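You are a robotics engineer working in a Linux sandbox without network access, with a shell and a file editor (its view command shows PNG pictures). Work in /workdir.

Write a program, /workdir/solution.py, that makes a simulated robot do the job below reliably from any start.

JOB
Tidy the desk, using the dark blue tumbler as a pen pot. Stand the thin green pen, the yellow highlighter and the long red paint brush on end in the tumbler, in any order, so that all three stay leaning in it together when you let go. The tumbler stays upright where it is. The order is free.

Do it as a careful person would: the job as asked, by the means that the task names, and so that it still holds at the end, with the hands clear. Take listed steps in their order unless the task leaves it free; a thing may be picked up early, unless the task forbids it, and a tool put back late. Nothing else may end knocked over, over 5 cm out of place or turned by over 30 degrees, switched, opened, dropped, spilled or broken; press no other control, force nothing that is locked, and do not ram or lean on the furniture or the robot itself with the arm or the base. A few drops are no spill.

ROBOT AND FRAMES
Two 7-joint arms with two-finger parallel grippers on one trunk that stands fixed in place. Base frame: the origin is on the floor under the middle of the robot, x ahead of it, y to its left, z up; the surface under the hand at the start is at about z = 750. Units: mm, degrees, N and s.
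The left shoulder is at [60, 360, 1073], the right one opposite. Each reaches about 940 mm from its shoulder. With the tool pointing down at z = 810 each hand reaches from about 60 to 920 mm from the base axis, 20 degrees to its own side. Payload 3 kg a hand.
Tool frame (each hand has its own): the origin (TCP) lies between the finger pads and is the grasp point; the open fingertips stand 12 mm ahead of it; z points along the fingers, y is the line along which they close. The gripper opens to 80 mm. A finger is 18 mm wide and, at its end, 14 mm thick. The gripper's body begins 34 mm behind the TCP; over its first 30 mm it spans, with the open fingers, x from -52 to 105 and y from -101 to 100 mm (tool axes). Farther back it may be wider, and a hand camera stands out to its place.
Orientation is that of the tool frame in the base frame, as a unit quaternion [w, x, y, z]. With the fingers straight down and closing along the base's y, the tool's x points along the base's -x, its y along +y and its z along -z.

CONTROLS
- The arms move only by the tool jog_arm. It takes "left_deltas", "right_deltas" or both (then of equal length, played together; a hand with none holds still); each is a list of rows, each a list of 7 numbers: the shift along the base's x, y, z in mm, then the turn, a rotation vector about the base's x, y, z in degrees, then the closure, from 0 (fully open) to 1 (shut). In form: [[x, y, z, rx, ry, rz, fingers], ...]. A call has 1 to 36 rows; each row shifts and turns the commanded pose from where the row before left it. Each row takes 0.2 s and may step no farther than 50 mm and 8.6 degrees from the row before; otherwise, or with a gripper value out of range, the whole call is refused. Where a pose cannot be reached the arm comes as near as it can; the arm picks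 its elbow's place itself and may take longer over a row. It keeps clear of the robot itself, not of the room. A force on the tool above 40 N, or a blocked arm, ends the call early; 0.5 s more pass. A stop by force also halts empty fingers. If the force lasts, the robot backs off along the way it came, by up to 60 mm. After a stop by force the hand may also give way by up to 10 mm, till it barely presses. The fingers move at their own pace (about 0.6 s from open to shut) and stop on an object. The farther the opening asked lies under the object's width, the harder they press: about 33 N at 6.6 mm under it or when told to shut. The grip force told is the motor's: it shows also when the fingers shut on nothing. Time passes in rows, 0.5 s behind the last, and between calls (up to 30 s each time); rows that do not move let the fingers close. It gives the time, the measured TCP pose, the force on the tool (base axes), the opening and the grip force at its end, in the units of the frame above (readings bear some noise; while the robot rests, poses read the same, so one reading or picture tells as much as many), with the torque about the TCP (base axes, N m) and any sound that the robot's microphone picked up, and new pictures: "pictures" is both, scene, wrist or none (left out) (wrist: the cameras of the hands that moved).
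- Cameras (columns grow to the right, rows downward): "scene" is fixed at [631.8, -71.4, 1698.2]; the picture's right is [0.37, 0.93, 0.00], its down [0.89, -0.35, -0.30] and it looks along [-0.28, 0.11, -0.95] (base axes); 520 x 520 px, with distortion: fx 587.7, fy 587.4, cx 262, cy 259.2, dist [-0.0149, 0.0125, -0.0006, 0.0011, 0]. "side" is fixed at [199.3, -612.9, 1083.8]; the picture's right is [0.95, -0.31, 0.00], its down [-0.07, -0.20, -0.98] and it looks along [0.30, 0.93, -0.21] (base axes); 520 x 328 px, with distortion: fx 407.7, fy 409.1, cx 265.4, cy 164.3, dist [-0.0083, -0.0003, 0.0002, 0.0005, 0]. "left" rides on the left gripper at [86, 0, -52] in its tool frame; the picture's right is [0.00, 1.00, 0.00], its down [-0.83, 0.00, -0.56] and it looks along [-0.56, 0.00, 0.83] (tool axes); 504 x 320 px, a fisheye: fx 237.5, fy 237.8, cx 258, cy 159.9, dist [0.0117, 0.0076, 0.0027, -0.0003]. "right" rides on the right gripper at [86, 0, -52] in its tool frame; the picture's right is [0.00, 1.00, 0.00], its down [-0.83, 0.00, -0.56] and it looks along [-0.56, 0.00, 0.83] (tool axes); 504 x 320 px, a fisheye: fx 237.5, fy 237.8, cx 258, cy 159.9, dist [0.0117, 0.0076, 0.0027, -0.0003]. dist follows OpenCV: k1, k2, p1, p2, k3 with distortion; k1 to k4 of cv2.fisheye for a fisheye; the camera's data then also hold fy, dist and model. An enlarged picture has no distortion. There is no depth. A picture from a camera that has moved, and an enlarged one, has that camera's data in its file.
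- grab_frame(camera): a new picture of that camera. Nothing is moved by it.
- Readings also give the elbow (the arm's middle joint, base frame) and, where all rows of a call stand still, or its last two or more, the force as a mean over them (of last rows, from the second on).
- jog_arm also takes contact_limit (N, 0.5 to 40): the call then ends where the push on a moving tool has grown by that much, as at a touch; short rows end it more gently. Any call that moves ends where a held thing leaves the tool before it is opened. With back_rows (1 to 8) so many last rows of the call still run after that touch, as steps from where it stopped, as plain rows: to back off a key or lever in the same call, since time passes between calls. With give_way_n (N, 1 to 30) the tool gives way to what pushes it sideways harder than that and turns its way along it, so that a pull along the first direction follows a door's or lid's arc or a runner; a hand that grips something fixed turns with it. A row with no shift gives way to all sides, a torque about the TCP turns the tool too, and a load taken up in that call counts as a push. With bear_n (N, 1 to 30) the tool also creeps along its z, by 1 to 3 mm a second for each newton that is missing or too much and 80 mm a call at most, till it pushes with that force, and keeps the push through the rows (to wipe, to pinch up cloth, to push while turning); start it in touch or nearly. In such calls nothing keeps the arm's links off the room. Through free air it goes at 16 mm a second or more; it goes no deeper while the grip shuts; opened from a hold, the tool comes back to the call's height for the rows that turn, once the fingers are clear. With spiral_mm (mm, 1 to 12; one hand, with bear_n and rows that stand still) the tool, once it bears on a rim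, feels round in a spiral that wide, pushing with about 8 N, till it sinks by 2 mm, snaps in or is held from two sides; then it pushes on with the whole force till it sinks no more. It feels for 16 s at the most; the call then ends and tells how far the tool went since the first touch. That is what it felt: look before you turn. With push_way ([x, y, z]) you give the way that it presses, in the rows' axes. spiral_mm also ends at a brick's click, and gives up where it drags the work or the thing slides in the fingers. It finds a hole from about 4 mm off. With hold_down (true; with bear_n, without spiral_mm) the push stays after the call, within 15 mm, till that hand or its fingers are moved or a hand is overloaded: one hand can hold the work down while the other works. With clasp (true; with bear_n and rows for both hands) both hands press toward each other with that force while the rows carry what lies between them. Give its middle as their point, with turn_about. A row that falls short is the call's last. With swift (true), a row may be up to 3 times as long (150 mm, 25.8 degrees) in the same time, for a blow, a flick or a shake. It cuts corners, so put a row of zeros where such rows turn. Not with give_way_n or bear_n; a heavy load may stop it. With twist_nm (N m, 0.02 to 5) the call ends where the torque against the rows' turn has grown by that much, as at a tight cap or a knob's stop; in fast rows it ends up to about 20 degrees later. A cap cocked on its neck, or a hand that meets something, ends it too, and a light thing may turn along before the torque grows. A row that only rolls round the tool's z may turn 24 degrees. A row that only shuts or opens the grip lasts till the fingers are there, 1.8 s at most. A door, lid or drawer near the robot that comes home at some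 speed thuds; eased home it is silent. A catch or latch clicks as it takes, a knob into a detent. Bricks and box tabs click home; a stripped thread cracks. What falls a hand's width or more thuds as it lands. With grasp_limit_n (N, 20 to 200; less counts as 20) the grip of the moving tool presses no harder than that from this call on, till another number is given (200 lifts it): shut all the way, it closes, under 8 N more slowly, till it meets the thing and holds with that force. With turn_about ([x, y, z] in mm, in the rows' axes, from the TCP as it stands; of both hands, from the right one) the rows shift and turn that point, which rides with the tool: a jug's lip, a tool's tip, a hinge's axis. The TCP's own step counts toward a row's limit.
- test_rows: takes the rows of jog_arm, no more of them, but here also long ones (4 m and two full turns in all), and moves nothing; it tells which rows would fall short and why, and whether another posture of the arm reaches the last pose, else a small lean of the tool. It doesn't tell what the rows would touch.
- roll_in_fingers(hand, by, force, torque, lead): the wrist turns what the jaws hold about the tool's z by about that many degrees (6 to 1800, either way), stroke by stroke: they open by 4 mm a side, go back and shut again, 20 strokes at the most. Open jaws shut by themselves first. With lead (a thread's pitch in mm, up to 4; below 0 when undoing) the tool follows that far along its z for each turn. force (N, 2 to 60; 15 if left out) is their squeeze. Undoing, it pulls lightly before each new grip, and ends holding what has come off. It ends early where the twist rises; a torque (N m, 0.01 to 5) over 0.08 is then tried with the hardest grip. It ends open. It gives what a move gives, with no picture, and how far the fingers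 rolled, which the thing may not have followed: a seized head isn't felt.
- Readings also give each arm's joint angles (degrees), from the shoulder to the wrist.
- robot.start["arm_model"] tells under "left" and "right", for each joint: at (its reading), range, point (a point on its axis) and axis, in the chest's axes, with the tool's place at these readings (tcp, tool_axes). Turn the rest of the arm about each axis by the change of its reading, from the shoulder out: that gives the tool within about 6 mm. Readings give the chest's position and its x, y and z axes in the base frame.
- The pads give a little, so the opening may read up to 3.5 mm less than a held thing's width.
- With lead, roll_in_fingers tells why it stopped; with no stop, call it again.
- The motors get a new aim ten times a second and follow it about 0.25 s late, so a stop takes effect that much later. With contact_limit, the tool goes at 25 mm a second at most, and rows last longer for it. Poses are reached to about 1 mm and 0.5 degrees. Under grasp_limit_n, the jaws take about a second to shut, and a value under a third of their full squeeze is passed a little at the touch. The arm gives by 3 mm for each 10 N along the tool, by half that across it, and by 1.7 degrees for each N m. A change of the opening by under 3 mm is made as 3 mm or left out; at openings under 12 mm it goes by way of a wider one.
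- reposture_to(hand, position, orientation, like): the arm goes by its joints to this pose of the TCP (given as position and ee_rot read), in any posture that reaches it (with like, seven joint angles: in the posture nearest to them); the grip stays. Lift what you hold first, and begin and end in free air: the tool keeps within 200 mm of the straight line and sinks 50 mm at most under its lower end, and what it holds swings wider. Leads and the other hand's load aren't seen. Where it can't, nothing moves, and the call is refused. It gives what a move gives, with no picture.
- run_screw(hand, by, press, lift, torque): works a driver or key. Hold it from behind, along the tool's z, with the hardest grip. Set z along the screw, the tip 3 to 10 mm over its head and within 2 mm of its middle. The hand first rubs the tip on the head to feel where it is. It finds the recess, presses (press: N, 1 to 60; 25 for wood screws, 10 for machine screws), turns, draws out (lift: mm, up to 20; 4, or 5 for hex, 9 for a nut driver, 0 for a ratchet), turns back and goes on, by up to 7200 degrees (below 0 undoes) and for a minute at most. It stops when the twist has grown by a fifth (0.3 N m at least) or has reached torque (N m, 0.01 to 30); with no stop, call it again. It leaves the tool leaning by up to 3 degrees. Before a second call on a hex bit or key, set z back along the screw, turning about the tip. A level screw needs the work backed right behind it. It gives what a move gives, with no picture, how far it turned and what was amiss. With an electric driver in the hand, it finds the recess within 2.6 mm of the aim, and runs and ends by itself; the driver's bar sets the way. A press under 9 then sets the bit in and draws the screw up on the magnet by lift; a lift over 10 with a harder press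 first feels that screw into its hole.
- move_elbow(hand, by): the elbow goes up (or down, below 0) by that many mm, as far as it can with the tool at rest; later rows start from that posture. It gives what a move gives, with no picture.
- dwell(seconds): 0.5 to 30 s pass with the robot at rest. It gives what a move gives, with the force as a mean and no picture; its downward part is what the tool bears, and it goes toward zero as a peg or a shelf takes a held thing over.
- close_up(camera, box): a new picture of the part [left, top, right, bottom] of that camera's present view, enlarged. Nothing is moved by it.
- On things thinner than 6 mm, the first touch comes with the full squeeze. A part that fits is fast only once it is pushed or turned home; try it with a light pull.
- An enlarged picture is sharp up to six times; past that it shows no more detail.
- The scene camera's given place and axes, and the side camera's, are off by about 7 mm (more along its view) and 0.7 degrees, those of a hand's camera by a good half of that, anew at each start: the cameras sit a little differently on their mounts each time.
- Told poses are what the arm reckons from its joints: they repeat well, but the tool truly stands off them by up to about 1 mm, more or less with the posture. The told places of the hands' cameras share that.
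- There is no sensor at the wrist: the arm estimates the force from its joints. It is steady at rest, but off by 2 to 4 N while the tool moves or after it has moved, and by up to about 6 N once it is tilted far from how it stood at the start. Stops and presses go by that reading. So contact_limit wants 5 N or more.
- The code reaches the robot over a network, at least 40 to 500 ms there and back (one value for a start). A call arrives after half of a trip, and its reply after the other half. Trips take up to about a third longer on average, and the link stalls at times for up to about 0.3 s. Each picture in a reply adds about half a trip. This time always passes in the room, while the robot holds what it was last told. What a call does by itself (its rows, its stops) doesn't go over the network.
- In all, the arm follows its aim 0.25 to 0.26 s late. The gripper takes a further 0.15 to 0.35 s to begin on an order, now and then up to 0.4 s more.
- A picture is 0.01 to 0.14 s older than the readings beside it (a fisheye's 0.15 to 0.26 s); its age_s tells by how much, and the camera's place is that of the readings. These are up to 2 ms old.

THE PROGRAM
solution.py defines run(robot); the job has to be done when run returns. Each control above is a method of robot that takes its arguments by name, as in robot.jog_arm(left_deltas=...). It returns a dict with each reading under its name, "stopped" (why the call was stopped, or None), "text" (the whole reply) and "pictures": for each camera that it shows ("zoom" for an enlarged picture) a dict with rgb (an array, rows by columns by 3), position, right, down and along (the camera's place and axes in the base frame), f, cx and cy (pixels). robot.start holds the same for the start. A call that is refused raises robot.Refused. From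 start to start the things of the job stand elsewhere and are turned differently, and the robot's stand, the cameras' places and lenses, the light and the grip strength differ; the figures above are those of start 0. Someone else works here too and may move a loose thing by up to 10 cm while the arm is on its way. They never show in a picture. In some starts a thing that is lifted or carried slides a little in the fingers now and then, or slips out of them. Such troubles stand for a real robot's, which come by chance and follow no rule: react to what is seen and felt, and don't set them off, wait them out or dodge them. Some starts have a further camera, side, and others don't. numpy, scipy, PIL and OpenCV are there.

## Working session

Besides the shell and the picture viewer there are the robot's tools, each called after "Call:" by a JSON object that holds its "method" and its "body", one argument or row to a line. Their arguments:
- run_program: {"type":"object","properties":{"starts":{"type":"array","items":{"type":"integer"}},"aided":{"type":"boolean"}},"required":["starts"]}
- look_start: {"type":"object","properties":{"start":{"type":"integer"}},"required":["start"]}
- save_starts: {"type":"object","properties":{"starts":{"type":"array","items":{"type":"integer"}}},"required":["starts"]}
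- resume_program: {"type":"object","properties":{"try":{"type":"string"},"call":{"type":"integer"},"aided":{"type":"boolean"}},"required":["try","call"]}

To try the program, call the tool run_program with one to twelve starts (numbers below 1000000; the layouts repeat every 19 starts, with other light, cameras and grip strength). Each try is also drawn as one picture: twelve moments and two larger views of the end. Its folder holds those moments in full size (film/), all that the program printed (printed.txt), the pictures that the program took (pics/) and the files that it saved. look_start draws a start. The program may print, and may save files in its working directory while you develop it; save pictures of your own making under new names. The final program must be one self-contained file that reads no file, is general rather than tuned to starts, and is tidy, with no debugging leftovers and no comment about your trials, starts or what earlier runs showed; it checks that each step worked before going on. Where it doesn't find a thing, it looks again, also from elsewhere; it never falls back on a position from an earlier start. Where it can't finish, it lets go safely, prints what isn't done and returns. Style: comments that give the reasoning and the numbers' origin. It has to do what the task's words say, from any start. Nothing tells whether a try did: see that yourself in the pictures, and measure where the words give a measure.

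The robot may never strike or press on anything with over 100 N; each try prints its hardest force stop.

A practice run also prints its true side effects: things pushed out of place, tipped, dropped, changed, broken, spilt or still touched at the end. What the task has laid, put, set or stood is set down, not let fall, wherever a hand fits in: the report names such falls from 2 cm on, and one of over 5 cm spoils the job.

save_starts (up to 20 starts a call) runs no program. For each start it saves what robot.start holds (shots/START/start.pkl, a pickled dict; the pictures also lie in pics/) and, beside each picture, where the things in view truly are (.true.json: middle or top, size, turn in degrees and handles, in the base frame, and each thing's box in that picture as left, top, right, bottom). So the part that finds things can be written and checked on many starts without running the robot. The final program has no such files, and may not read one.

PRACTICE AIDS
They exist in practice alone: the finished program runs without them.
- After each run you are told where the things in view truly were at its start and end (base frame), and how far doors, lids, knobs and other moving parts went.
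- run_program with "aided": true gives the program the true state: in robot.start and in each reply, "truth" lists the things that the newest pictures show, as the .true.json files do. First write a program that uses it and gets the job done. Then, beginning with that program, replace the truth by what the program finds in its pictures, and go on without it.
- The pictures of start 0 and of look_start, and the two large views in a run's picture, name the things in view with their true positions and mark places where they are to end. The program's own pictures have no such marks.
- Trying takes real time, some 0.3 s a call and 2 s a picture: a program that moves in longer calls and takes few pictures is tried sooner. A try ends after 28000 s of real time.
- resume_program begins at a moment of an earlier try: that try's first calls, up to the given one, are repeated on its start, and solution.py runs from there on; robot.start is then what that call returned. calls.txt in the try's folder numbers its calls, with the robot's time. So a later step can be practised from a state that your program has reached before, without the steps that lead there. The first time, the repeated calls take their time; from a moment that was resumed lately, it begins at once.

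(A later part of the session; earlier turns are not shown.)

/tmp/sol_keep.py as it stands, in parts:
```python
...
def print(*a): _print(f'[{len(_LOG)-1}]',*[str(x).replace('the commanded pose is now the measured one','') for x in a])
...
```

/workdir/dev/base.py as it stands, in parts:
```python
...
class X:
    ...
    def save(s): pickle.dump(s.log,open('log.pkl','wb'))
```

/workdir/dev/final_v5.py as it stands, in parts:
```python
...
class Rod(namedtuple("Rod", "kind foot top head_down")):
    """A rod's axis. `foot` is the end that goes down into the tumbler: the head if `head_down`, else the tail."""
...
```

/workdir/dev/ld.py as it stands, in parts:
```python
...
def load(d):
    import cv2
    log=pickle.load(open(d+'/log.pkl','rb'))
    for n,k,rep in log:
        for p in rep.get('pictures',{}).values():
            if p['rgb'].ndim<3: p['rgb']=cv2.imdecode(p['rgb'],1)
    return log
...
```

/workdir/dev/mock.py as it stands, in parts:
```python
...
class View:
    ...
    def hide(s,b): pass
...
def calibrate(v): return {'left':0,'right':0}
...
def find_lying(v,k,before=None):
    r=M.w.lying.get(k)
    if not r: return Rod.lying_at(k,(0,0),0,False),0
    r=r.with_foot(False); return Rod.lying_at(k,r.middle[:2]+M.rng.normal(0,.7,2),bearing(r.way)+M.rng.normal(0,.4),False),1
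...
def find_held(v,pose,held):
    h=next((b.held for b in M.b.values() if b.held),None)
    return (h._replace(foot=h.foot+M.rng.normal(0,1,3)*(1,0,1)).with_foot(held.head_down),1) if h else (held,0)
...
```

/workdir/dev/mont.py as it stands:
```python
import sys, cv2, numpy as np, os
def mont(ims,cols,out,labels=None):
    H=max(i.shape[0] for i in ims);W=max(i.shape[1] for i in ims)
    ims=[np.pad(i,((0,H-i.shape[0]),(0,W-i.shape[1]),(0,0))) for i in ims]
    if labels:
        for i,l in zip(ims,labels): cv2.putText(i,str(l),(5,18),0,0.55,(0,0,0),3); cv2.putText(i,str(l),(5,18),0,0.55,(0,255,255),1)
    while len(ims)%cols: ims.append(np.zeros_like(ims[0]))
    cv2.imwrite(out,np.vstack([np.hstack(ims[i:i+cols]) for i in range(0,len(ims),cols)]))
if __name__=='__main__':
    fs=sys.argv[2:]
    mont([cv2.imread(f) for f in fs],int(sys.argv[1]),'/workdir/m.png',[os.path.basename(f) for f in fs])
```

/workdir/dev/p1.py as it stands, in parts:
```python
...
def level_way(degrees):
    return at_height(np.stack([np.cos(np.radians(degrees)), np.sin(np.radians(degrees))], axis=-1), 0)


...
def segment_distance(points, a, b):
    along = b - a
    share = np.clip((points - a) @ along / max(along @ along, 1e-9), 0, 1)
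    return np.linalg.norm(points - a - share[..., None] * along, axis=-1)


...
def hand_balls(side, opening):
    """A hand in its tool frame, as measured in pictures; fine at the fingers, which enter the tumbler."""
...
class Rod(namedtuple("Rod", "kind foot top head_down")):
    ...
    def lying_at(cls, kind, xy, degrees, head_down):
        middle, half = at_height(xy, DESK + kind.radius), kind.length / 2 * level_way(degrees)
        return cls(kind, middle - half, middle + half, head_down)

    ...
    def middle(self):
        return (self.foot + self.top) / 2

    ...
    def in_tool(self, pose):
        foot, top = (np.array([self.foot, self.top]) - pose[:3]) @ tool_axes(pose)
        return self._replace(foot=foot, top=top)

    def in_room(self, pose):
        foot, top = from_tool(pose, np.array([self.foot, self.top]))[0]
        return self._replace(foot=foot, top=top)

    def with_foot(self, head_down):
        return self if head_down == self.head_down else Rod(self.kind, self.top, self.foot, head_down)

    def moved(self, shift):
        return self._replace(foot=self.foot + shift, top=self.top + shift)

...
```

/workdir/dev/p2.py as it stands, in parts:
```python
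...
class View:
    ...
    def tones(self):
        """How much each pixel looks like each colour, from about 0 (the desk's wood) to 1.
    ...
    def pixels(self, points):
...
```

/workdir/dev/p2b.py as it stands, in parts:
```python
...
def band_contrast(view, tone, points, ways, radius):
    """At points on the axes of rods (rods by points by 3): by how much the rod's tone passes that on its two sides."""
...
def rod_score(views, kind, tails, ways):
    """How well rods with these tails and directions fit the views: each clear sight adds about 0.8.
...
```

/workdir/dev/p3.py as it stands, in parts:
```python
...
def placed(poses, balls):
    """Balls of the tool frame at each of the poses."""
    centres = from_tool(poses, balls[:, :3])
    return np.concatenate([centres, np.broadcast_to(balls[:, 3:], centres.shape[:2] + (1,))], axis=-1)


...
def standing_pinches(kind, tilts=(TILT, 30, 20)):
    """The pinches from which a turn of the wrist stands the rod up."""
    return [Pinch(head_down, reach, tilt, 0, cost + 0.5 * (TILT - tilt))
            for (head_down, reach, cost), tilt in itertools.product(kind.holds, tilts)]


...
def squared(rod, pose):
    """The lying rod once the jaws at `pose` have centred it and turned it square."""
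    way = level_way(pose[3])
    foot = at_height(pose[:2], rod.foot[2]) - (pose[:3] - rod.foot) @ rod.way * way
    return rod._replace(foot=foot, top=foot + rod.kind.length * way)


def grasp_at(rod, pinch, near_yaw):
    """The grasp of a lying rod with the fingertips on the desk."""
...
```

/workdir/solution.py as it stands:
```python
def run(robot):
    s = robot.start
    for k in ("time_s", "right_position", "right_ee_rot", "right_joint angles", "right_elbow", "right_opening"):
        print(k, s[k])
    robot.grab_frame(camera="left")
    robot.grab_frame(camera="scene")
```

```bash
cd /workdir; sed -n 120,178p runs/020_start5703/calls.txt | tr '\n' ';'; echo; ls runs/020_start5703/pics | grep png | tr '\n' ' ' | cut -c1-1500
```

```text
120 145.4 s test_rows;121 146.6 s jog_arm;122 153.5 s jog_arm;123 154.6 s dwell;124 154.6 s grab_frame;125 156.1 s jog_arm;126 160.3 s jog_arm;127 161.3 s dwell;128 161.4 s grab_frame;129 162.7 s jog_arm;130 164.1 s jog_arm;131 167.4 s jog_arm;132 168.2 s jog_arm;133 169.3 s dwell;134 169.3 s grab_frame;135 171.2 s jog_arm;136 172.7 s jog_arm;137 173.8 s dwell;138 173.8 s close_up;139 174.9 s dwell;140 175.0 s grab_frame;141 175.8 s test_rows;142 176.1 s test_rows;143 177.8 s jog_arm;144 182.0 s jog_arm;145 186.3 s jog_arm;146 187.1 s jog_arm;147 188.2 s dwell;148 188.2 s close_up;149 189.3 s dwell;150 189.4 s grab_frame;151 190.4 s test_rows;152 190.4 s test_rows;153 191.3 s jog_arm;154 192.4 s dwell;155 192.4 s close_up;156 193.6 s dwell;157 193.6 s grab_frame;158 196.4 s jog_arm;159 197.5 s dwell;160 197.6 s close_up;161 198.7 s dwell;162 198.7 s grab_frame;163 199.9 s jog_arm;164 200.6 s test_rows;165 200.6 s test_rows;166 201.4 s jog_arm;167 202.5 s dwell;168 202.5 s close_up;169 203.6 s dwell;170 203.7 s grab_frame;171 207.9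 s jog_arm;172 209.9 s test_rows;173 212.9 s jog_arm;174 217.6 s jog_arm;175 220.3 s jog_arm;176 221.1 s jog_arm;177 222.3 s jog_arm;178 223.6 s jog_arm;
000_left.png 000_right.png 000_scene.png 000_side.png 007_left.png 009_right.png 014_left.png 019_left.png 024_left.png 031_right.png 036_right.png 041_right.png 046_left.png 048_right.png 051_zoom.png 055_zoom.png 069_left.png 074_left.png 081_left.png 086_zoom.png 088_left.png 097_zoom.png 100_left.png 105_zoom.png 107_left.png 111_zoom.png 113_left.png 126_left.png 129_right.png 132_zoom.png 134_zoom.png 146_right.png 150_right.png 157_right.png 162_zoom.png 164_right.png 173_zoom.png 175_right.png 181_zoom.png 183_right.png 186_zoom.png 188_right.png 194_zoom.png 197_right.png 216_left.png 218_right.png 221_zoom.png 224_zoom.png 242_right.png 247_right.png 253_right.png 262_left.png 264_right.png 266_zoom.png 269_zoom.png 293_right.png 298_right.png 304_right.png 308_zoom.png 310_right.png 319_zoom.png 321_right.png 324_zoom.png 326_right.png 341_left.png 343_right.png 345_zoom.png 349_zoom.png 355_left.png 360_left.png 366_left.png 377_left.png 379_right.png 382_zoom.png 384_zoom.png 407_right.png 411_right.png 417_right.png 422_zoom.png 424_right.png 431_zoom.png 433_right.png 436_zoom.png 438_right.png 450_left.png 452_right.png 454_zoom.png 457_zoom.png 
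```

```bash
cd /workdir; cp dev/final_v5.py solution.py; cat > /tmp/a.py <<'EOF'
import numpy as np, json, sys, cv2
sys.path.insert(0,'/workdir')
import solution as S
from scipy.spatial.transform import Rotation as R
for m,t,q in [((453,42,980),(446.5,27.6,1033.2),(-0.342,0.68,-0.576,-0.297)),((360,16,851),(337.9,53.8,874.9),(0.027,0.865,-0.499,0.045)),((360,15,759),(337.2,54,774),(0.025,0.865,-0.498,0.049))]:
    r=R.from_quat([*q[1:],q[0]])
    print('mid in tool',r.inv().apply(np.array(m)-t).round(1), (r*R.from_matrix(S.HAND_DOWN)).as_euler('ZXY',degrees=True).round(1))
print(json.load(open('runs/020_start5703/pics/197_right.json')))
EOF
python3 /tmp/a.py; cd runs/020_start5703/pics; python3 /workdir/dev/mont.py 4 162_zoom.png 164_right.png 173_zoom.png 175_right.png 181_zoom.png 183_right.png 186_zoom.png 188_right.png 194_zoom.png 197_right.png
```

```text
mid in tool [35.2 -1.3 42.9] [ 95.9  -7.1 -53.6]
mid in tool [41.  -0.3 28.4] [1.2e+02 1.0e-01 6.0e+00]
mid in tool [43.3 -0.  19.9] [120.2  -0.3   6.3]
{'position': [460.7, -66.1, 993.5], 'right': [-0.9872, -0.1015, -0.1226], 'down': [-0.1258, 0.0265, 0.9917], 'along': [-0.0974, 0.9945, -0.0388], 'f': 237.5, 'cx': 258.0, 'cy': 159.9, 'fy': 237.8, 'dist': [0.0117, 0.0076, 0.0027, -0.0003], 'model': 'fisheye', 'age_s': 0.23}
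```

View /workdir/m.png

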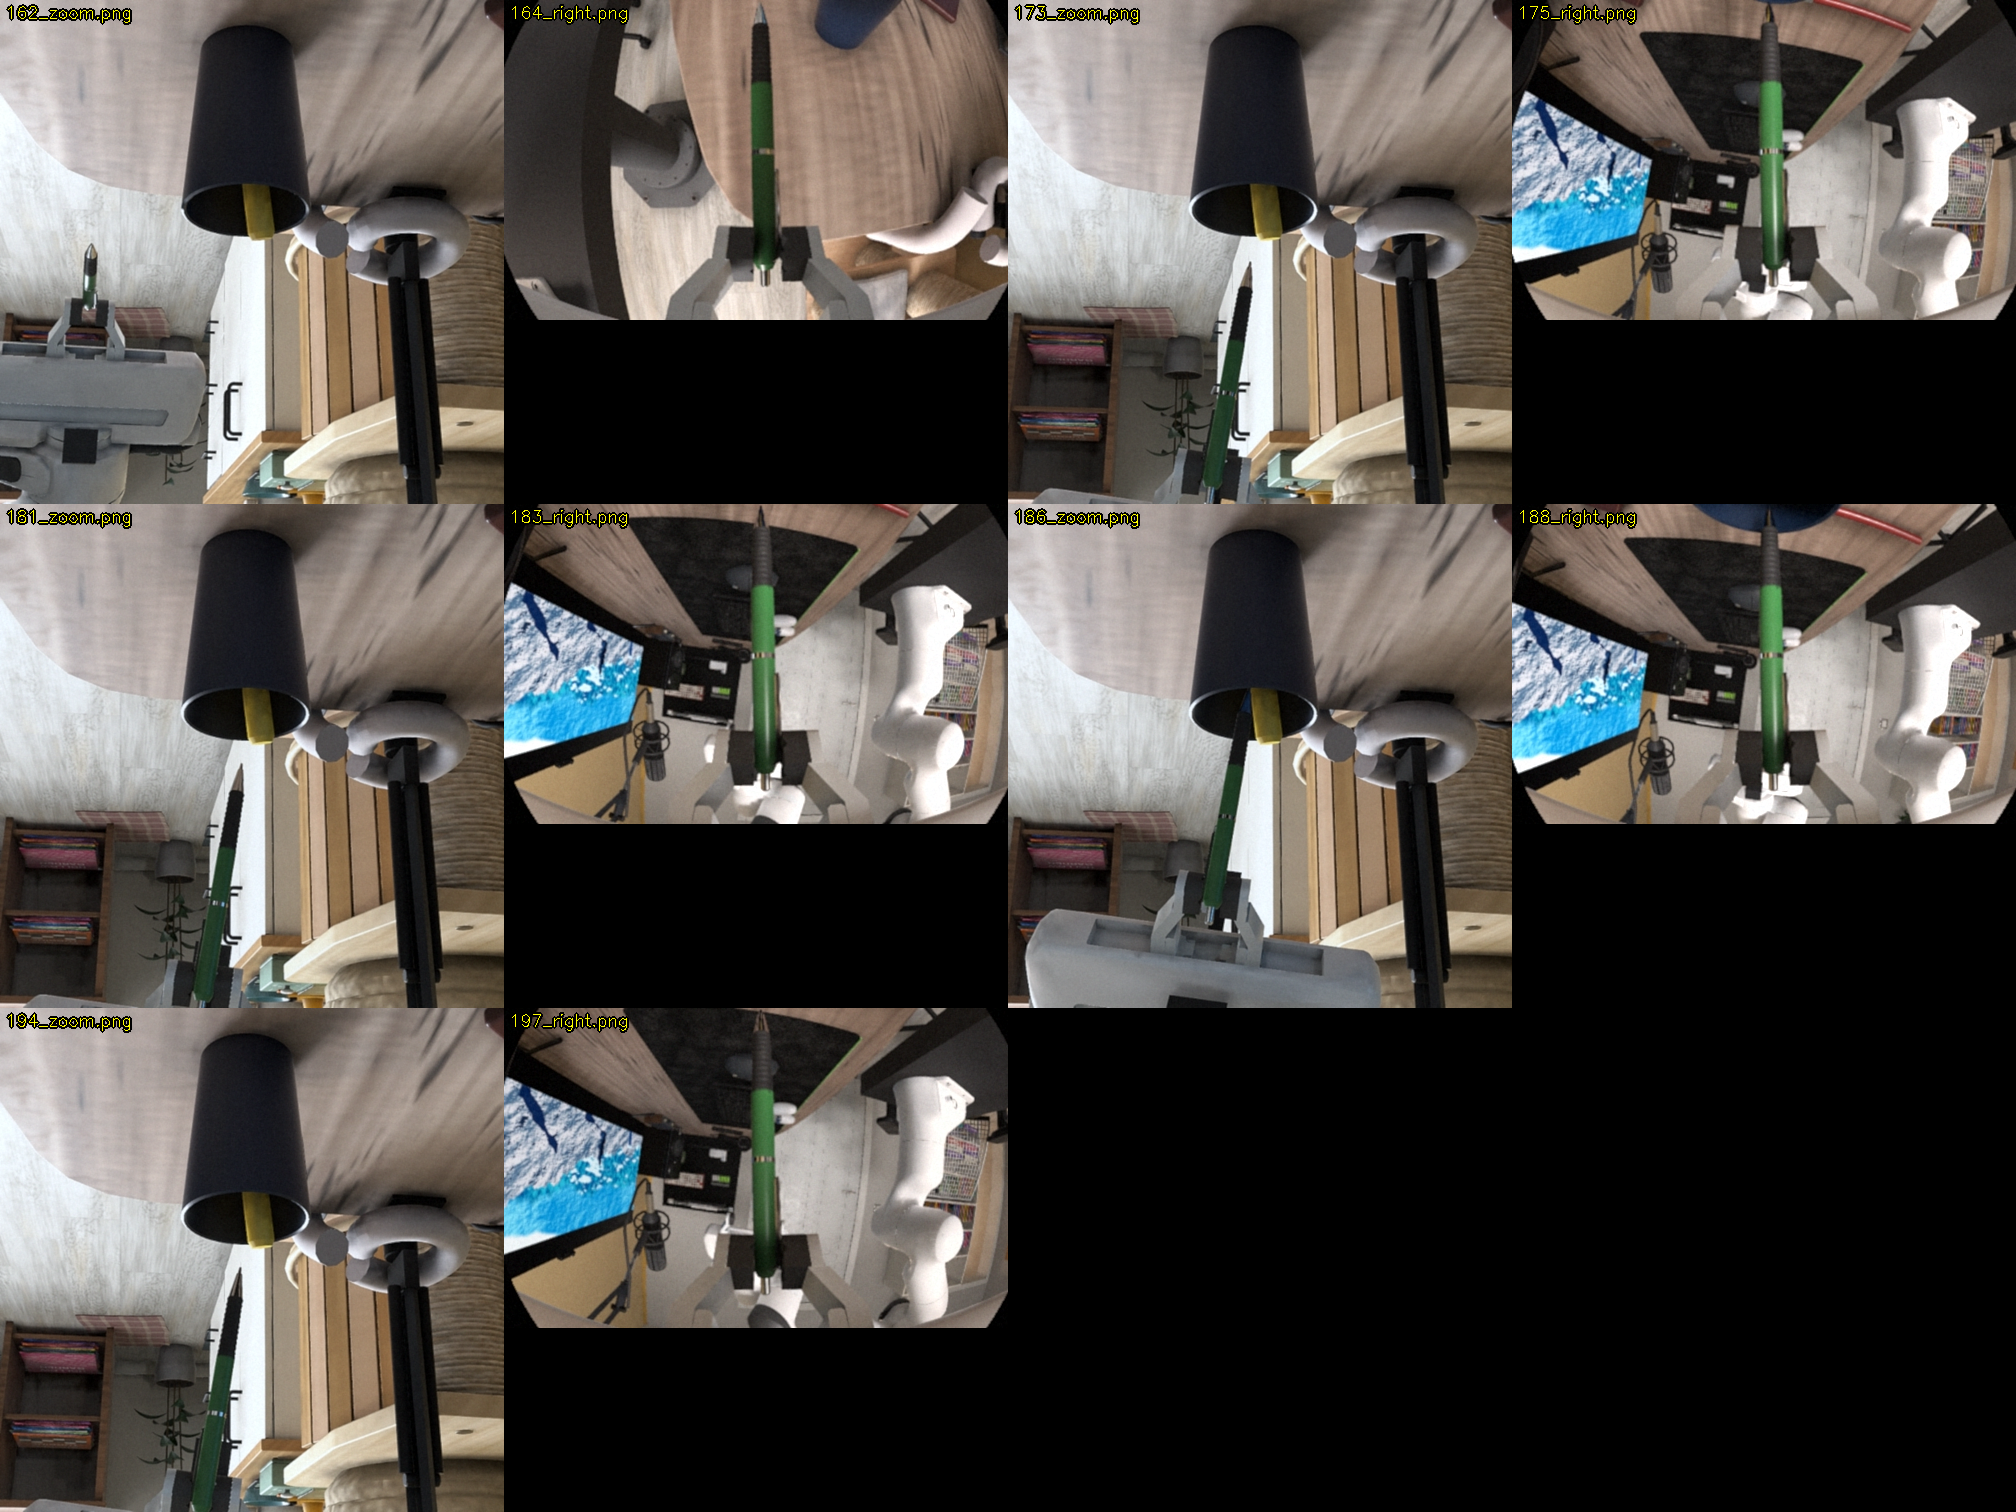

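```bash
cd /workdir; cat dev/d9.py; cat > dev/d10.py <<'EOF'
"""replay find_held on the pictures of a clean run: d10.py RUN side kind zoomidx:ownidx ..."""
import numpy as np, json, sys, cv2, os, importlib.util
spec=importlib.util.spec_from_file_location('S',os.environ.get('SOL','/workdir/solution.py')); S=importlib.util.module_from_spec(spec); spec.loader.exec_module(S)
from scipy.spatial.transform import Rotation as R
from PIL import Image
import glob, pickle
def pic(f):
    p=json.load(open(f[:-4]+'.json')); p['rgb']=np.array(Image.open(f).convert('RGB')); return p
def mounts_of(run):
    c=f'/tmp/mounts_{run}.pkl'
    if os.path.exists(c): return pickle.load(open(c,'rb'))
    fs=sorted(glob.glob(f'/workdir/runs/{run}/pics/*.png'))
    vs=[]
    for f in fs:
        n=os.path.basename(f)
        if n.startswith('000'): continue
        if 'zoom' in n: break
        vs.append(S.View(n[4:-4],pic(f)))
    m=S.calibrate(vs[:-2]); pickle.dump(m,open(c,'wb')); return m
def pose_of(p):
    right,down,along=(np.array(p[k]) for k in('right','down','along'))
    C=np.c_[right,down,along]; Ct=np.array([[0,1,0],[-np.cos(np.radians(34)),0,-np.sin(np.radians(34))],[-np.sin(np.radians(34)),0,np.cos(np.radians(34))]]).T
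    T=R.from_matrix(C@Ct.T).as_matrix()
    return np.r_[np.array(p['position'])-T@[86,0,-52],R.from_matrix(T@S.HAND_DOWN).as_euler('ZXY',degrees=True)]
def views_of(run,side,z,o):
    m=mounts_of(run); other='left' if side=='right' else 'right'
    po=pic(f'/workdir/runs/{run}/pics/{o:03d}_{side}.png'); pz=pic(f'/workdir/runs/{run}/pics/{z:03d}_zoom.png')
    pose=pose_of(po); vs=[S.View(other,pz,m[other]),S.View(side,po,m[side])]
    for v in vs: v.hide(S.placed(pose,S.hand_balls(side,10))[0])
    return vs,pose
if __name__=='__main__':
    run,side,kind=sys.argv[1:4]; kind={'p':S.PEN,'h':S.HIGHLIGHTER,'b':S.BRUSH}[kind]
    held=S.grasp_at(S.Rod.lying_at(kind,(0,0),0,False),S.standing_pinches(kind)[0],0).held
    first=held; print(held.middle.round(1),held.level_pitch)
    for a in sys.argv[4:]:
        z,o=map(int,a.split(':')); vs,pose=views_of(run,side,z,o)
        for name,b in(('chain',held),('first',first)):
            h,s=S.find_held(vs,pose,b)
            print(a,name,pose.round(1),'mid',h.middle.round(1),'pitch',round(h.level_pitch,1),'score',round(s,2),'foot moved',round(np.linalg.norm(h.foot-b.foot),1))
            if name=='chain': nh=h
        held=nh
EOF
export OMP_NUM_THREADS=1; python3 dev/d10.py 020_start5703 right p 162:164 173:175 181:183 186:188 194:197
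```

```text
import sys,json,glob
for _f in ('p1','p2','p2b','p3','p4'): exec(open(f'/workdir/dev/{_f}.py').read())
np.set_printoptions(precision=0,suppress=True,linewidth=200)
d=sys.argv[1]; near=np.array(list(map(float,sys.argv[2:4])))
for f in sorted(glob.glob(d+'/pics/*.json')):
    p=json.load(open(f)); nm=f.split('/')[-1][:-5]
    if 'zoom' not in nm: print('   ',nm,np.array(p['position'])); continue
    p['rgb']=cv2.imread(f[:-5]+'.png')[...,::-1]
    p={k:np.array(v) if type(v) is list else v for k,v in p.items()}
    c,s=find_tumbler([View('z',p)],near); print(nm,'L' if p['position'][1]>0 else 'R',c,round(s,2))
[32.7  0.  40.4] 40.00000000000001
162:164 chain [ 3.693e+02 -1.808e+02  8.736e+02 -9.430e+01 -3.000e-01  3.970e+01] mid [34.3  0.  39.6] pitch 38.1 score 0.67 foot moved 4.1
162:164 first [ 3.693e+02 -1.808e+02  8.736e+02 -9.430e+01 -3.000e-01  3.970e+01] mid [34.3  0.  39.6] pitch 38.1 score 0.67 foot moved 4.1
173:175 chain [ 448.2   19.8 1024.5   96.    -7.3  -45.1] mid [35.1  0.  43.4] pitch 38.2 score 0.91 foot moved 4.0
173:175 first [ 448.2   19.8 1024.5   96.    -7.3  -45.1] mid [35.2  0.  40.3] pitch 38.1 score 0.88 foot moved 4.5
181:183 chain [ 447.2   24.7 1028.9   95.9   -7.1  -49.7] mid [34.4  0.  44.3] pitch 38.2 score 0.73 foot moved 1.1
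181:183 first [ 447.2   24.7 1028.9   95.9   -7.1  -49.7] mid [72.7  0.  18.9] pitch 8.0 score 0.74 foot moved 80.1
186:188 chain [446.8  24.6 980.6  96.3  -7.2 -50.2] mid [37.6  0.  39.7] pitch 32.3 score 0.93 foot moved 12.9
186:188 first [446.8  24.6 980.6  96.3  -7.2 -50.2] mid [67.   0.  26.8] pitch 11.0 score 0.9 foot moved 67.5
194:197 chain [ 446.5   25.7 1031.8   95.9   -7.   -53.8] mid [38.1  0.  39.7] pitch 32.0 score 0.69 foot moved 0.8
194:197 first [ 446.5   25.7 1031.8   95.9   -7.   -53.8] mid [33.4  0.  45.3] pitch 40.0 score 0.65 foot moved 5.0
```

```bash
cd /workdir; cat > /tmp/b.py <<'EOF'
import sys; sys.path.insert(0,'/workdir/dev')
from d10 import *
np.set_printoptions(precision=2,suppress=True,linewidth=220)
kind=S.PEN
first=S.grasp_at(S.Rod.lying_at(kind,(0,0),0,False),S.standing_pinches(kind)[0],0).held
vs,pose=views_of('020_start5703','right',181,183)
wrong,_=S.find_held(vs,pose,first)
true=first.moved(np.array([2.5,0,2.5]))
ims=[]
for v in vs:
    im=v.rgb.copy(); im[v.hidden>0]=im[v.hidden>0]//2+np.uint8([100,0,0])
    for name,h,col,dx in(('true',true,(0,255,255),-25),('wrong',wrong,(255,0,255),25)):
        r=h.in_room(pose); tail,way=r.top,-r.way
        print(v.camera,name,'score',S.rod_score([v],kind,tail[None],way[None]))
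        for band in kind.bands:
            b,e,tone,w=band
            al=np.linspace(b,e,(e-b)//3); pts=tail+al[:,None]*way
            print('   ',tone,S.band_contrast(v,tone,pts[None],way[None],kind.radius)[0])
            for p in v.pixels(pts): cv2.circle(im,(int(p[0])+dx,int(p[1])),2,col if tone=='green' else (255,255,255),-1)
    t=np.nan_to_num(v.tones['green'])
    ims.append(np.pad(np.hstack([im,np.uint8(np.clip(t,0,1)*255)[...,None].repeat(3,2)]),((0,504-im.shape[0]),(0,0),(0,0))))
Image.fromarray(np.vstack(ims)).save('/workdir/m.png')
EOF
export OMP_NUM_THREADS=1; python3 /tmp/b.py
```

```text
left true score [0.33]
    green [  nan   nan   nan   nan   nan   nan   nan   nan   nan   nan   nan   nan  0.89  0.71  0.71  0.24  0.54  0.64  0.64  0.81  0.81  0.8   0.75  0.78  0.77  0.78 -0.01]
    dark [0.41 0.31 0.67 0.72 0.66 0.6  0.55 0.52 0.46 0.53 0.11]
left wrong score [0.8]
    green [ nan  nan  nan  nan  nan  nan  nan 0.95 0.95 0.9  0.92 0.92 0.08 0.64 0.93 0.91 0.95 0.99 1.06 1.   1.06 1.03 1.11 1.07 1.1  1.17 1.13]
    dark [0.62 0.64 0.92 0.99 0.93 1.13 1.01 0.47 1.09 1.02 1.07]
right true score [0.37]
    green [ nan  nan  nan  nan  nan  nan  nan 0.83 0.77 0.76 0.77 0.76 0.83 1.03 1.08 0.84 0.65 1.23 1.25 1.04 0.91 0.84 1.15 1.02 0.96 0.96 0.77]
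    dark [-0.62 -0.43 -0.36 -0.25 -0.44 -0.3  -0.3  -0.28 -0.37 -0.33 -0.33]
right wrong score [0.31]
    green [ 0.62  0.64  0.68  0.69  0.73  0.82  0.88  0.94  0.9   0.78  0.92  0.91  0.92  0.8   0.84  0.93  0.16 -0.   -0.02 -0.04 -0.01 -0.03  0.    0.     nan   nan   nan]
    dark [nan nan nan nan nan nan nan nan nan nan nan]
```

View /workdir/m.png

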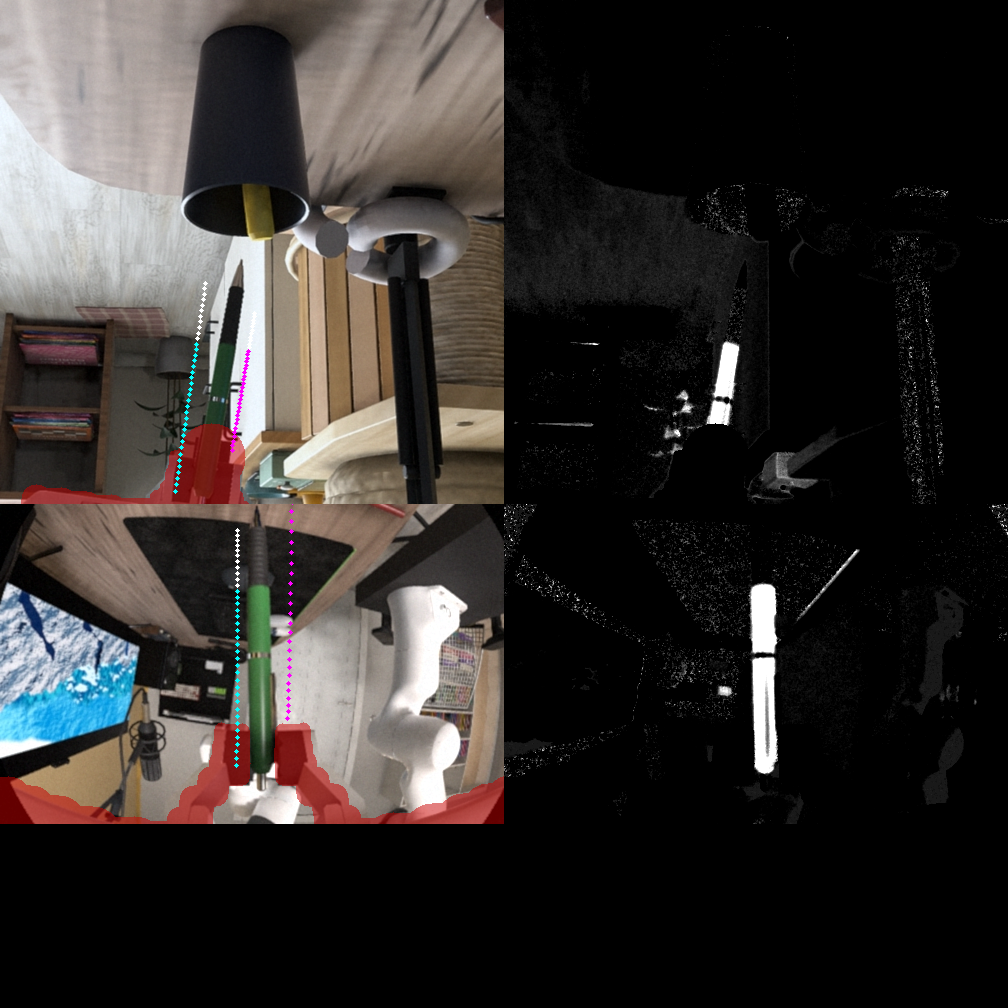

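```bash
cd /workdir; ls runs | tr '\n' ' '; echo; for d in runs/*; do n=$(ls $d/pics 2>/dev/null | grep -c zoom.png); echo -n "$(basename $d):$n "; done; echo; ls runs/018_start3806; cat dev/rec.py | head -60; df -h /workdir /tmp | tail -2
```

```text
002_start0 003_start10 004_start0 004_start1 004_start10 004_start11 004_start2 004_start3 004_start4 004_start5 004_start6 004_start7 004_start8 004_start9 005_start1 006_start0 006_start2 006_start3 006_start4 006_start5 006_start6 006_start7 006_start8 007_start1 008_start0 008_start12 008_start13 008_start16 008_start18 008_start2 008_start4 008_start6 009_start1 010_start0 010_start12 010_start13 010_start16 010_start17 010_start4 011_start14 011_start15 011_start21 011_start25 011_start35 011_start36 012_start1 013_start1900 013_start1901 013_start1903 013_start1904 013_start1905 013_start1907 013_start1908 013_start1909 014_start3 015_start1910 015_start1911 015_start1912 015_start1913 015_start1917 015_start1918 015_start1922 016_start3800 016_start3801 016_start3802 016_start3803 016_start3804 016_start3805 016_start3806 016_start3807 016_start3808 016_start3809 017_start3809 018_start3806 019_start5709 019_start5710 019_start5711 019_start5712 019_start5713 019_start5714 019_start5715 019_start5716 019_start5717 019_start5718 020_start5700 020_start5701 020_start5702 020_start5703 020_start5704 020_start5705 020_start5706 020_start5707 020_start5708 021_start5703 022_start5703 023_start5703 024_start5703 
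002_start0:5 003_start10:6 004_start0:2 004_start1:2 004_start10:2 004_start11:2 004_start2:2 004_start3:2 004_start4:2 004_start5:2 004_start6:2 004_start7:2 004_start8:2 004_start9:2 005_start1:0 006_start0:0 006_start2:0 006_start3:0 006_start4:0 006_start5:0 006_start6:0 006_start7:0 006_start8:0 007_start1:36 008_start0:2 008_start12:2 008_start13:52 008_start16:14 008_start18:27 008_start2:32 008_start4:57 008_start6:25 009_start1:0 010_start0:23 010_start12:39 010_start13:22 010_start16:56 010_start17:51 010_start4:24 011_start14:19 011_start15:19 011_start21:19 011_start25:28 011_start35:21 011_start36:22 012_start1:8 013_start1900:19 013_start1901:32 013_start1903:9 013_start1904:28 013_start1905:19 013_start1907:25 013_start1908:25 013_start1909:23 014_start3:0 015_start1910:26 015_start1911:19 015_start1912:21 015_start1913:35 015_start1917:26 015_start1918:25 015_start1922:23 016_start3800:17 016_start3801:18 016_start3802:22 016_start3803:25 016_start3804:24 016_start3805:29 016_start3806:25 016_start3807:22 016_start3808:17 016_start3809:21 017_start3809:0 018_start3806:0 019_start5709:25 019_start5710:20 019_start5711:17 019_start5712:17 019_start5713:27 019_start5714:18 019_start5715:19 019_start5716:25 019_start5717:18 019_start5718:21 020_start5700:18 020_start5701:24 020_start5702:22 020_start5703:29 020_start5704:22 020_start5705:22 020_start5706:31 020_start5707:22 020_start5708:20 021_start5703:0 022_start5703:0 023_start5703:0 024_start5703:0 
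calls.txt
film
film.png
printed.txt
solution.py


# ======== development only: record all replies and the finders' calls
import pickle as _pk, time as _tm
_LOG=[]; _FINDS=[]
class _Rec:
    def __init__(s,r): s._r=r; s.start=r.start; s.Refused=r.Refused; _LOG.append(('start',{},r.start)); s.t=0
    def __getattr__(s,n):
        f=getattr(s._r,n)
        def g(**k):
            rep=f(**k); _LOG.append((n,k,rep)); s.t=rep.get('time_s',s.t)
            for p in rep.get('pictures',{}).values(): p['call']=len(_LOG)-1
            if rep.get('stopped') and 'as much as was asked' not in rep['stopped'] and 'left the tool' not in rep['stopped']: print(f'   [{len(_LOG)-1} t={s.t}] {n}:',rep['stopped'])
            for l in rep['text'].split('\n'):
                if 'sound' in l or 'heard' in l: print(f'   [{len(_LOG)-1} t={s.t}]',l)
            return rep
        return g
def _plain(a):
    if isinstance(a,View): return ('view',a.picture['call'],np.packbits(a.hidden))
    if isinstance(a,Rod): return ('rod',a.kind.name,a.foot,a.top,a.head_down)
    if isinstance(a,Kind): return ('kind',a.name)
    if type(a) in(list,tuple): return [_plain(b) for b in a]
    return a
def _wrap(n):
    f=globals()[n]
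    def g(*a):
        r=f(*a); _FINDS.append((n,len(_LOG)-1,_plain(a),_plain(r))); return r
    globals()[n]=g
for _n in('find_lying','find_held','find_standing','find_tumbler','find_post','calibrate','find_clutter'): _wrap(_n)
_run=run
_print=print
def print(*a): _print(f'[{len(_LOG)-1}]',*[str(x).replace('the commanded pose is now the measured one','') for x in a])
def run(robot):
    r=_Rec(robot); t=_tm.process_time()
    try: _run(r)
    finally:
        _print('cpu',round(_tm.process_time()-t,1))
        for n,k,rep in _LOG:
            for p in rep.get('pictures',{}).values(): p['rgb']=cv2.imencode('.png',p['rgb'])[1] if p['rgb'].ndim==3 else p['rgb']
        _pk.dump(_LOG,open('log.pkl','wb')); _pk.dump(_FINDS,open('finds.pkl','wb'))
_pfs=pick_for_shifting
def pick_for_shifting(planners,rod):
    print('shifting',rod.kind.name,np.round(rod.middle[:2]),round(bearing(rod.way))); return _pfs(planners,rod)
/dev/vda        252G  4.5G   77G   6% /
/dev/vda        252G  4.5G   77G   6% /
```

```bash
cd /workdir; cat > dev/mkheld.py <<'EOF'
"""gather the hold measurements of past runs: for each hold, the rod as pinched and the picture pairs"""
import sys; sys.path.insert(0,'/workdir/dev')
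from d10 import *
runs=[os.path.basename(d) for d in sorted(glob.glob('/workdir/runs/*')) if os.path.basename(d)[:3] in sys.argv[2:]]
out=[]
for run in runs:
    fs=[f for f in sorted(glob.glob(f'/workdir/runs/{run}/pics/*.png'),key=lambda f:int(os.path.basename(f).split('_')[0])) if not os.path.basename(f).startswith('000')]
    try: m=mounts_of(run)
    except Exception as e: print(run,e); continue
    cur=None; prev=None
    for f in fs:
        n=os.path.basename(f)[:-4]; idx,cam=n.split('_'); idx=int(idx); p=json.load(open(f[:-4]+'.json'))
        if cam in('left','right'):
            pose=pose_of(p)
            if pose[2]<775:
                v=S.View(cam,pic(f),m[cam]); v.hide(S.placed(pose,S.hand_balls(cam,28))[0])
                best=None
                for kind in S.KINDS:
                    rod,sc=S.find_lying([v],kind)
                    d=S.segment_distance(pose[:2],rod.foot[:2],rod.top[:2])
                    if d<14 and sc>0.2 and (best is None or sc>best[1]): best=(rod,sc)
                if best:
                    rod=best[0]; 
                    if rod.way@S.level_way(pose[3])<0: rod=rod.with_foot(True)
                    h=S.squared(rod,pose).in_tool(pose)
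                    if rod.kind is S.PEN and not h.head_down and -h.foot@h.way>100: h=h._replace(head_down=True)
                    cur=dict(run=run,side=cam,kind=rod.kind.name,foot=h.foot,top=h.top,head_down=h.head_down,pairs=[],at=idx); out.append(cur)
                else: cur=None
            elif cur and cam==cur['side'] and prev and prev[1]=='zoom' and pose[5]<-20 and pose[2]<1075:
                cur['pairs'].append((prev[0],idx))
        prev=(idx,cam)
    print(run,[(c['kind'][:3],len(c['pairs'])) for c in out if c['run']==run],flush=True)
pickle.dump([c for c in out if c['pairs']],open(sys.argv[1],'wb'))
EOF
export OMP_NUM_THREADS=1; (python3 dev/mkheld.py /tmp/heldA.pkl 010 011 013 015 > /tmp/A.txt 2>&1 &  python3 dev/mkheld.py /tmp/heldB.pkl 016 019 020 > /tmp/B.txt 2>&1; wait); tail -n 40 /tmp/A.txt /tmp/B.txt | cut -c1-170
```

```text
==> /tmp/A.txt <==
010_start0 [('hig', 0), ('hig', 0), ('hig', 4), ('pen', 2), ('pai', 2)]
010_start12 [('hig', 0), ('hig', 3), ('pen', 0), ('pen', 0), ('pen', 0), ('pen', 10), ('pai', 5)]
010_start13 [('hig', 0), ('hig', 2), ('pen', 2), ('pai', 3)]
010_start16 [('hig', 0), ('hig', 0), ('hig', 0), ('hig', 2), ('pen', 2), ('pai', 7)]
010_start17 [('hig', 2), ('pen', 2), ('pai', 2)]
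010_start4 [('hig', 0), ('hig', 3), ('pen', 0), ('pen', 3), ('pai', 2)]
011_start14 [('hig', 2), ('pen', 2), ('pai', 2)]
011_start15 [('hig', 2), ('pen', 0), ('pen', 2), ('pai', 2)]
011_start21 [('hig', 2), ('pen', 2), ('pai', 0), ('pai', 2)]
011_start25 [('hig', 0), ('hig', 9), ('pen', 3), ('pai', 3)]
011_start35 [('hig', 0), ('hig', 2), ('pen', 2), ('pai', 2)]
011_start36 [('hig', 0), ('hig', 2), ('pen', 2), ('pai', 0), ('pai', 2)]
013_start1900 [('hig', 2), ('pen', 2), ('pai', 2)]
013_start1901 [('hig', 2), ('pen', 0), ('pen', 2), ('pai', 0), ('pai', 0), ('pai', 0), ('pai', 0), ('pai', 3)]
013_start1903 [('hig', 2)]
013_start1904 [('hig', 0), ('hig', 5), ('pen', 0), ('pen', 3), ('pai', 0), ('pai', 2)]
013_start1905 [('hig', 2), ('pen', 2), ('pai', 0), ('pai', 2)]
013_start1907 [('hig', 0), ('hig', 3), ('pen', 0), ('pen', 0), ('pen', 3), ('pai', 2)]
013_start1908 [('hig', 2), ('pen', 2), ('pai', 0), ('pai', 0), ('pai', 0), ('pai', 0), ('pai', 2)]
013_start1909 [('hig', 4), ('pen', 0), ('pen', 2), ('pai', 2)]
015_start1910 [('hig', 2), ('pen', 3), ('pai', 0), ('pai', 0), ('pai', 3)]
015_start1911 [('hig', 4), ('pen', 2), ('pai', 2)]
015_start1912 [('hig', 2), ('pen', 2), ('pai', 4)]
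015_start1913 [('hig', 10), ('hig', 0), ('hig', 2), ('pen', 3), ('pai', 2)]
015_start1917 [('hig', 3), ('pen', 2), ('pai', 0), ('pai', 0), ('pai', 3)]
015_start1918 [('hig', 3), ('pen', 0), ('pen', 4), ('pai', 3)]
015_start1922 [('hig', 0), ('hig', 3), ('pen', 2), ('pai', 0), ('pai', 3)]

==> /tmp/B.txt <==
016_start3800 [('hig', 2), ('pen', 2), ('pai', 2)]
016_start3801 [('hig', 2), ('pen', 3), ('pai', 2)]
016_start3802 [('hig', 2), ('pen', 0), ('pen', 0), ('pen', 2), ('pai', 3)]
016_start3803 [('hig', 2), ('pen', 7), ('pai', 0), ('pai', 3)]
016_start3804 [('hig', 0), ('hig', 2), ('pen', 0), ('pen', 3), ('pai', 4)]
016_start3805 [('hig', 0), ('hig', 0), ('hig', 0), ('hig', 2), ('pen', 3), ('pai', 0), ('pai', 2)]
016_start3806 [('hig', 0), ('hig', 3), ('pen', 3), ('pai', 4)]
016_start3807 [('hig', 2), ('pen', 2), ('pai', 0), ('pai', 0), ('pai', 2)]
016_start3808 [('hig', 2), ('pen', 2), ('pai', 2)]
016_start3809 [('hig', 3), ('pen', 0), ('pen', 0), ('pai', 0), ('pai', 3)]
019_start5709 [('hig', 2), ('pen', 0), ('pen', 3), ('pai', 0), ('pai', 3)]
019_start5710 [('hig', 2), ('pen', 2), ('pai', 0), ('pai', 3)]
019_start5711 [('hig', 2), ('pen', 2), ('pai', 2)]
019_start5712 [('hig', 2), ('pen', 2), ('pai', 2)]
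019_start5713 [('hig', 3), ('pen', 10), ('pai', 3)]
019_start5714 [('hig', 3), ('pen', 2), ('pai', 2)]
019_start5715 [('hig', 2), ('pen', 0), ('pen', 2), ('pai', 2)]
019_start5716 [('hig', 0), ('hig', 2), ('pen', 0), ('pen', 0), ('pen', 2), ('pai', 4)]
019_start5717 [('hig', 2), ('pen', 2), ('pai', 3)]
019_start5718 [('hig', 2), ('pen', 0), ('pen', 2), ('pai', 2)]
020_start5700 [('hig', 3), ('pen', 2), ('pai', 2)]
020_start5701 [('hig', 0), ('hig', 3), ('pen', 0), ('pen', 2), ('pai', 3)]
020_start5702 [('hig', 3), ('pen', 3), ('pai', 3)]
020_start5703 [('hig', 3), ('pen', 4), ('pen', 0), ('pen', 2), ('pai', 0), ('pai', 2)]
020_start5704 [('hig', 0), ('hig', 2), ('pen', 0), ('pen', 3), ('pai', 2)]
020_start5705 [('hig', 3), ('pen', 3), ('pai', 0), ('pai', 3)]
020_start5706 [('hig', 0), ('hig', 3), ('pen', 3), ('pai', 10)]
020_start5707 [('hig', 3), ('pen', 3), ('pai', 3)]
020_start5708 [('hig', 2), ('pen', 2), ('pai', 3)]
```

```bash
cd /workdir; cat > dev/evheld.py <<'EOF'
"""evaluate a find_held on the gathered holds: evheld.py SOLFILE OUT.pkl part"""
import sys,os; os.environ['SOL']=sys.argv[1]; sys.path.insert(0,'/workdir/dev')
from d10 import *
KN={k.name:k for k in S.KINDS}
holds=pickle.load(open('/tmp/heldA.pkl','rb'))+pickle.load(open('/tmp/heldB.pkl','rb'))
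part=int(sys.argv[3]); res={}
OPEN={'pen':9,'highlighter':15,'paint brush':10}
for i,c in enumerate(holds):
    if i%2!=part: continue
    first=S.Rod(KN[c['kind']],c['foot'],c['top'],c['head_down']); held=first; rows=[]
    for z,o in c['pairs']:
        m=mounts_of(c['run']); side=c['side']; other='left' if side=='right' else 'right'
        po=pic(f"/workdir/runs/{c['run']}/pics/{o:03d}_{side}.png"); pz=pic(f"/workdir/runs/{c['run']}/pics/{z:03d}_zoom.png")
        pose=pose_of(po); vs=[S.View(other,pz,m[other]),S.View(side,po,m[side])]
        for v in vs: v.hide(S.placed(pose,S.hand_balls(side,OPEN[c['kind']]))[0])
        h,s=S.find_held(vs,pose,held)
        h0,s0=S.find_held(vs,pose,first)
        rows.append(dict(z=z,o=o,pose=pose,foot=h.foot,top=h.top,s=s,foot0=h0.foot,top0=h0.top,s0=s0,pitch=h.level_pitch,pitch0=h0.level_pitch,fz=h.in_room(pose).foot[2]))
        if np.linalg.norm(h.foot-held.foot)>4: held=h
    res[i]=(c,first.level_pitch,rows)
pickle.dump(res,open(f'{sys.argv[2]}{part}.pkl','wb'))
EOF
cat > dev/shheld.py <<'EOF'
import sys,pickle,numpy as np
res={}
for p in(0,1): res.update(pickle.load(open(f'{sys.argv[1]}{p}.pkl','rb')))
thr=float(sys.argv[2]) if len(sys.argv)>2 else 8
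D=[];SS=[]
for i in sorted(res):
    c,p0,rows=res[i]; prev=c['foot']; ds=[]
    for r in rows: ds.append(np.linalg.norm(r['foot']-prev)); prev=r['foot']; SS.append((r['s'],i))
    D+=[(d,c['kind'],k==0) for k,d in enumerate(ds)]
    if max(ds)>thr or max(np.linalg.norm(r['foot']-r['foot0']) for r in rows)>thr:
        print(i,c['run'],c['side'][0],c['kind'][:3],f'{p0:.0f}|',' '.join(f"{r['o']}:{r['pitch']:.0f}/{d:.0f}"+('d' if r['fz']<875 else '')+(f"({r['pitch0']:.0f})" if np.linalg.norm(r['foot']-r['foot0'])>thr else '') for r,d in zip(rows,ds)))
for k in('highlighter','pen','paint brush'):
    for f in(True,False):
        d=np.array([x[0] for x in D if x[1]==k and x[2]==f]); print(k,'first' if f else 'later',len(d),np.percentile(d,[50,75,90]).round(1),'>8:',(d>8).sum())
SS.sort(); print('scores',[(round(s,2),i) for s,i in SS[:12]],np.percentile([s for s,i in SS],[10,50,90]).round(2))
EOF
export OMP_NUM_THREADS=1; time (python3 dev/evheld.py dev/final_v5.py /tmp/old 0 & python3 dev/evheld.py dev/final_v5.py /tmp/old 1; wait); python3 dev/shheld.py /tmp/old
```

```text
3 010_start12 r hig 40| 112:47/17 117:46/3 123:46/0d
8 010_start13 l pai 40| 248:43/10 253:43/1 259:43/1d
10 010_start16 r pen 40| 270:37/41d 275:38/5d
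13 010_start17 r pen 40| 141:37/40d 146:37/1d
15 010_start4 r hig 40| 119:45/9 124:44/1 130:44/1d
29 011_start25 r pai 40| 270:49/25 275:49/0 281:49/1d
49 013_start1907 l hig 40| 114:55/29 120:54/3 125:55/1d
50 013_start1907 r pen 40| 237:45/13 242:45/2 247:46/2d
59 015_start1910 r pen 40| 223:46/14 229:46/3 235:46/3d
71 015_start1917 r hig 40| 106:43/9 114:43/0 120:43/0d
73 015_start1917 r pai 40| 381:48/23 388:48/1 393:48/1d
79 015_start1922 l pai 40| 321:44/10 327:44/0 333:44/1d
90 016_start3803 r pen 40| 163:37/7 169:35/4 176:27/18(39) 181:7/52d(3) 189:55/113(50) 195:54/1(41) 200:52/5d(40)
105 016_start3808 l pen 30| 180:24/9 185:26/3d
108 016_start3809 l pai 40| 397:37/8 404:37/0 409:37/2d
114 019_start5710 l pai 40| 284:43/11d 291:43/1d 297:43/0d
116 019_start5711 r pen 40| 194:44/10 199:43/2d
122 019_start5713 l pen 40| 170:41/3 175:46/13d 184:44/6 191:42/4 197:48/14d(40) 205:48/0(41) 213:48/1(41) 218:48/1d 226:48/1(41) 232:49/3d(43)
124 019_start5714 r hig 40| 100:51/25 108:51/1 114:51/0d
135 019_start5717 r pai 40| 254:43/8 261:42/1 266:42/1d
144 020_start5701 r pai 40| 337:47/17 344:47/1 350:47/1d
147 020_start5702 l pai 39| 307:45/13 314:45/1 319:45/1d
149 020_start5703 r pen 40| 175:25/35 183:8/48 188:8/3d(12) 197:4/13(40)
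153 020_start5704 r pen 40| 278:42/12 286:42/2 291:40/5d
158 020_start5706 r hig 40| 179:43/9 186:43/0 191:40/8d
160 020_start5706 r pai 40| 316:49/24 321:49/0d 329:49/0 335:49/1(44) 343:48/4(40) 349:39/22 358:39/0 364:39/0d 372:40/4 377:39/4d
highlighter first 57 [2.4 5.2 8.1] >8: 6
highlighter later 98 [1.  2.2 4.9] >8: 0
pen first 55 [ 3.2  5.9 11.4] >8: 8
pen later 96 [1.9 3.4 5.5] >8: 7
paint brush first 55 [ 2.3  5.9 10.7] >8: 10
paint brush later 98 [1.  1.9 3.6] >8: 1
scores [(np.float64(0.54), 90), (np.float64(0.6), 90), (np.float64(0.66), 134), (np.float64(0.67), 84), (np.float64(0.67), 134), (np.float64(0.69), 90), (np.float64(0.71), 90), (np.float64(0.72), 84), (np.float64(0.73), 84), (np.float64(0.73), 137), (np.float64(0.75), 53), (np.float64(0.76), 75)] [0.97 1.23 1.44]
real	1m49.191s
user	3m18.113s
sys	0m13.626s
```

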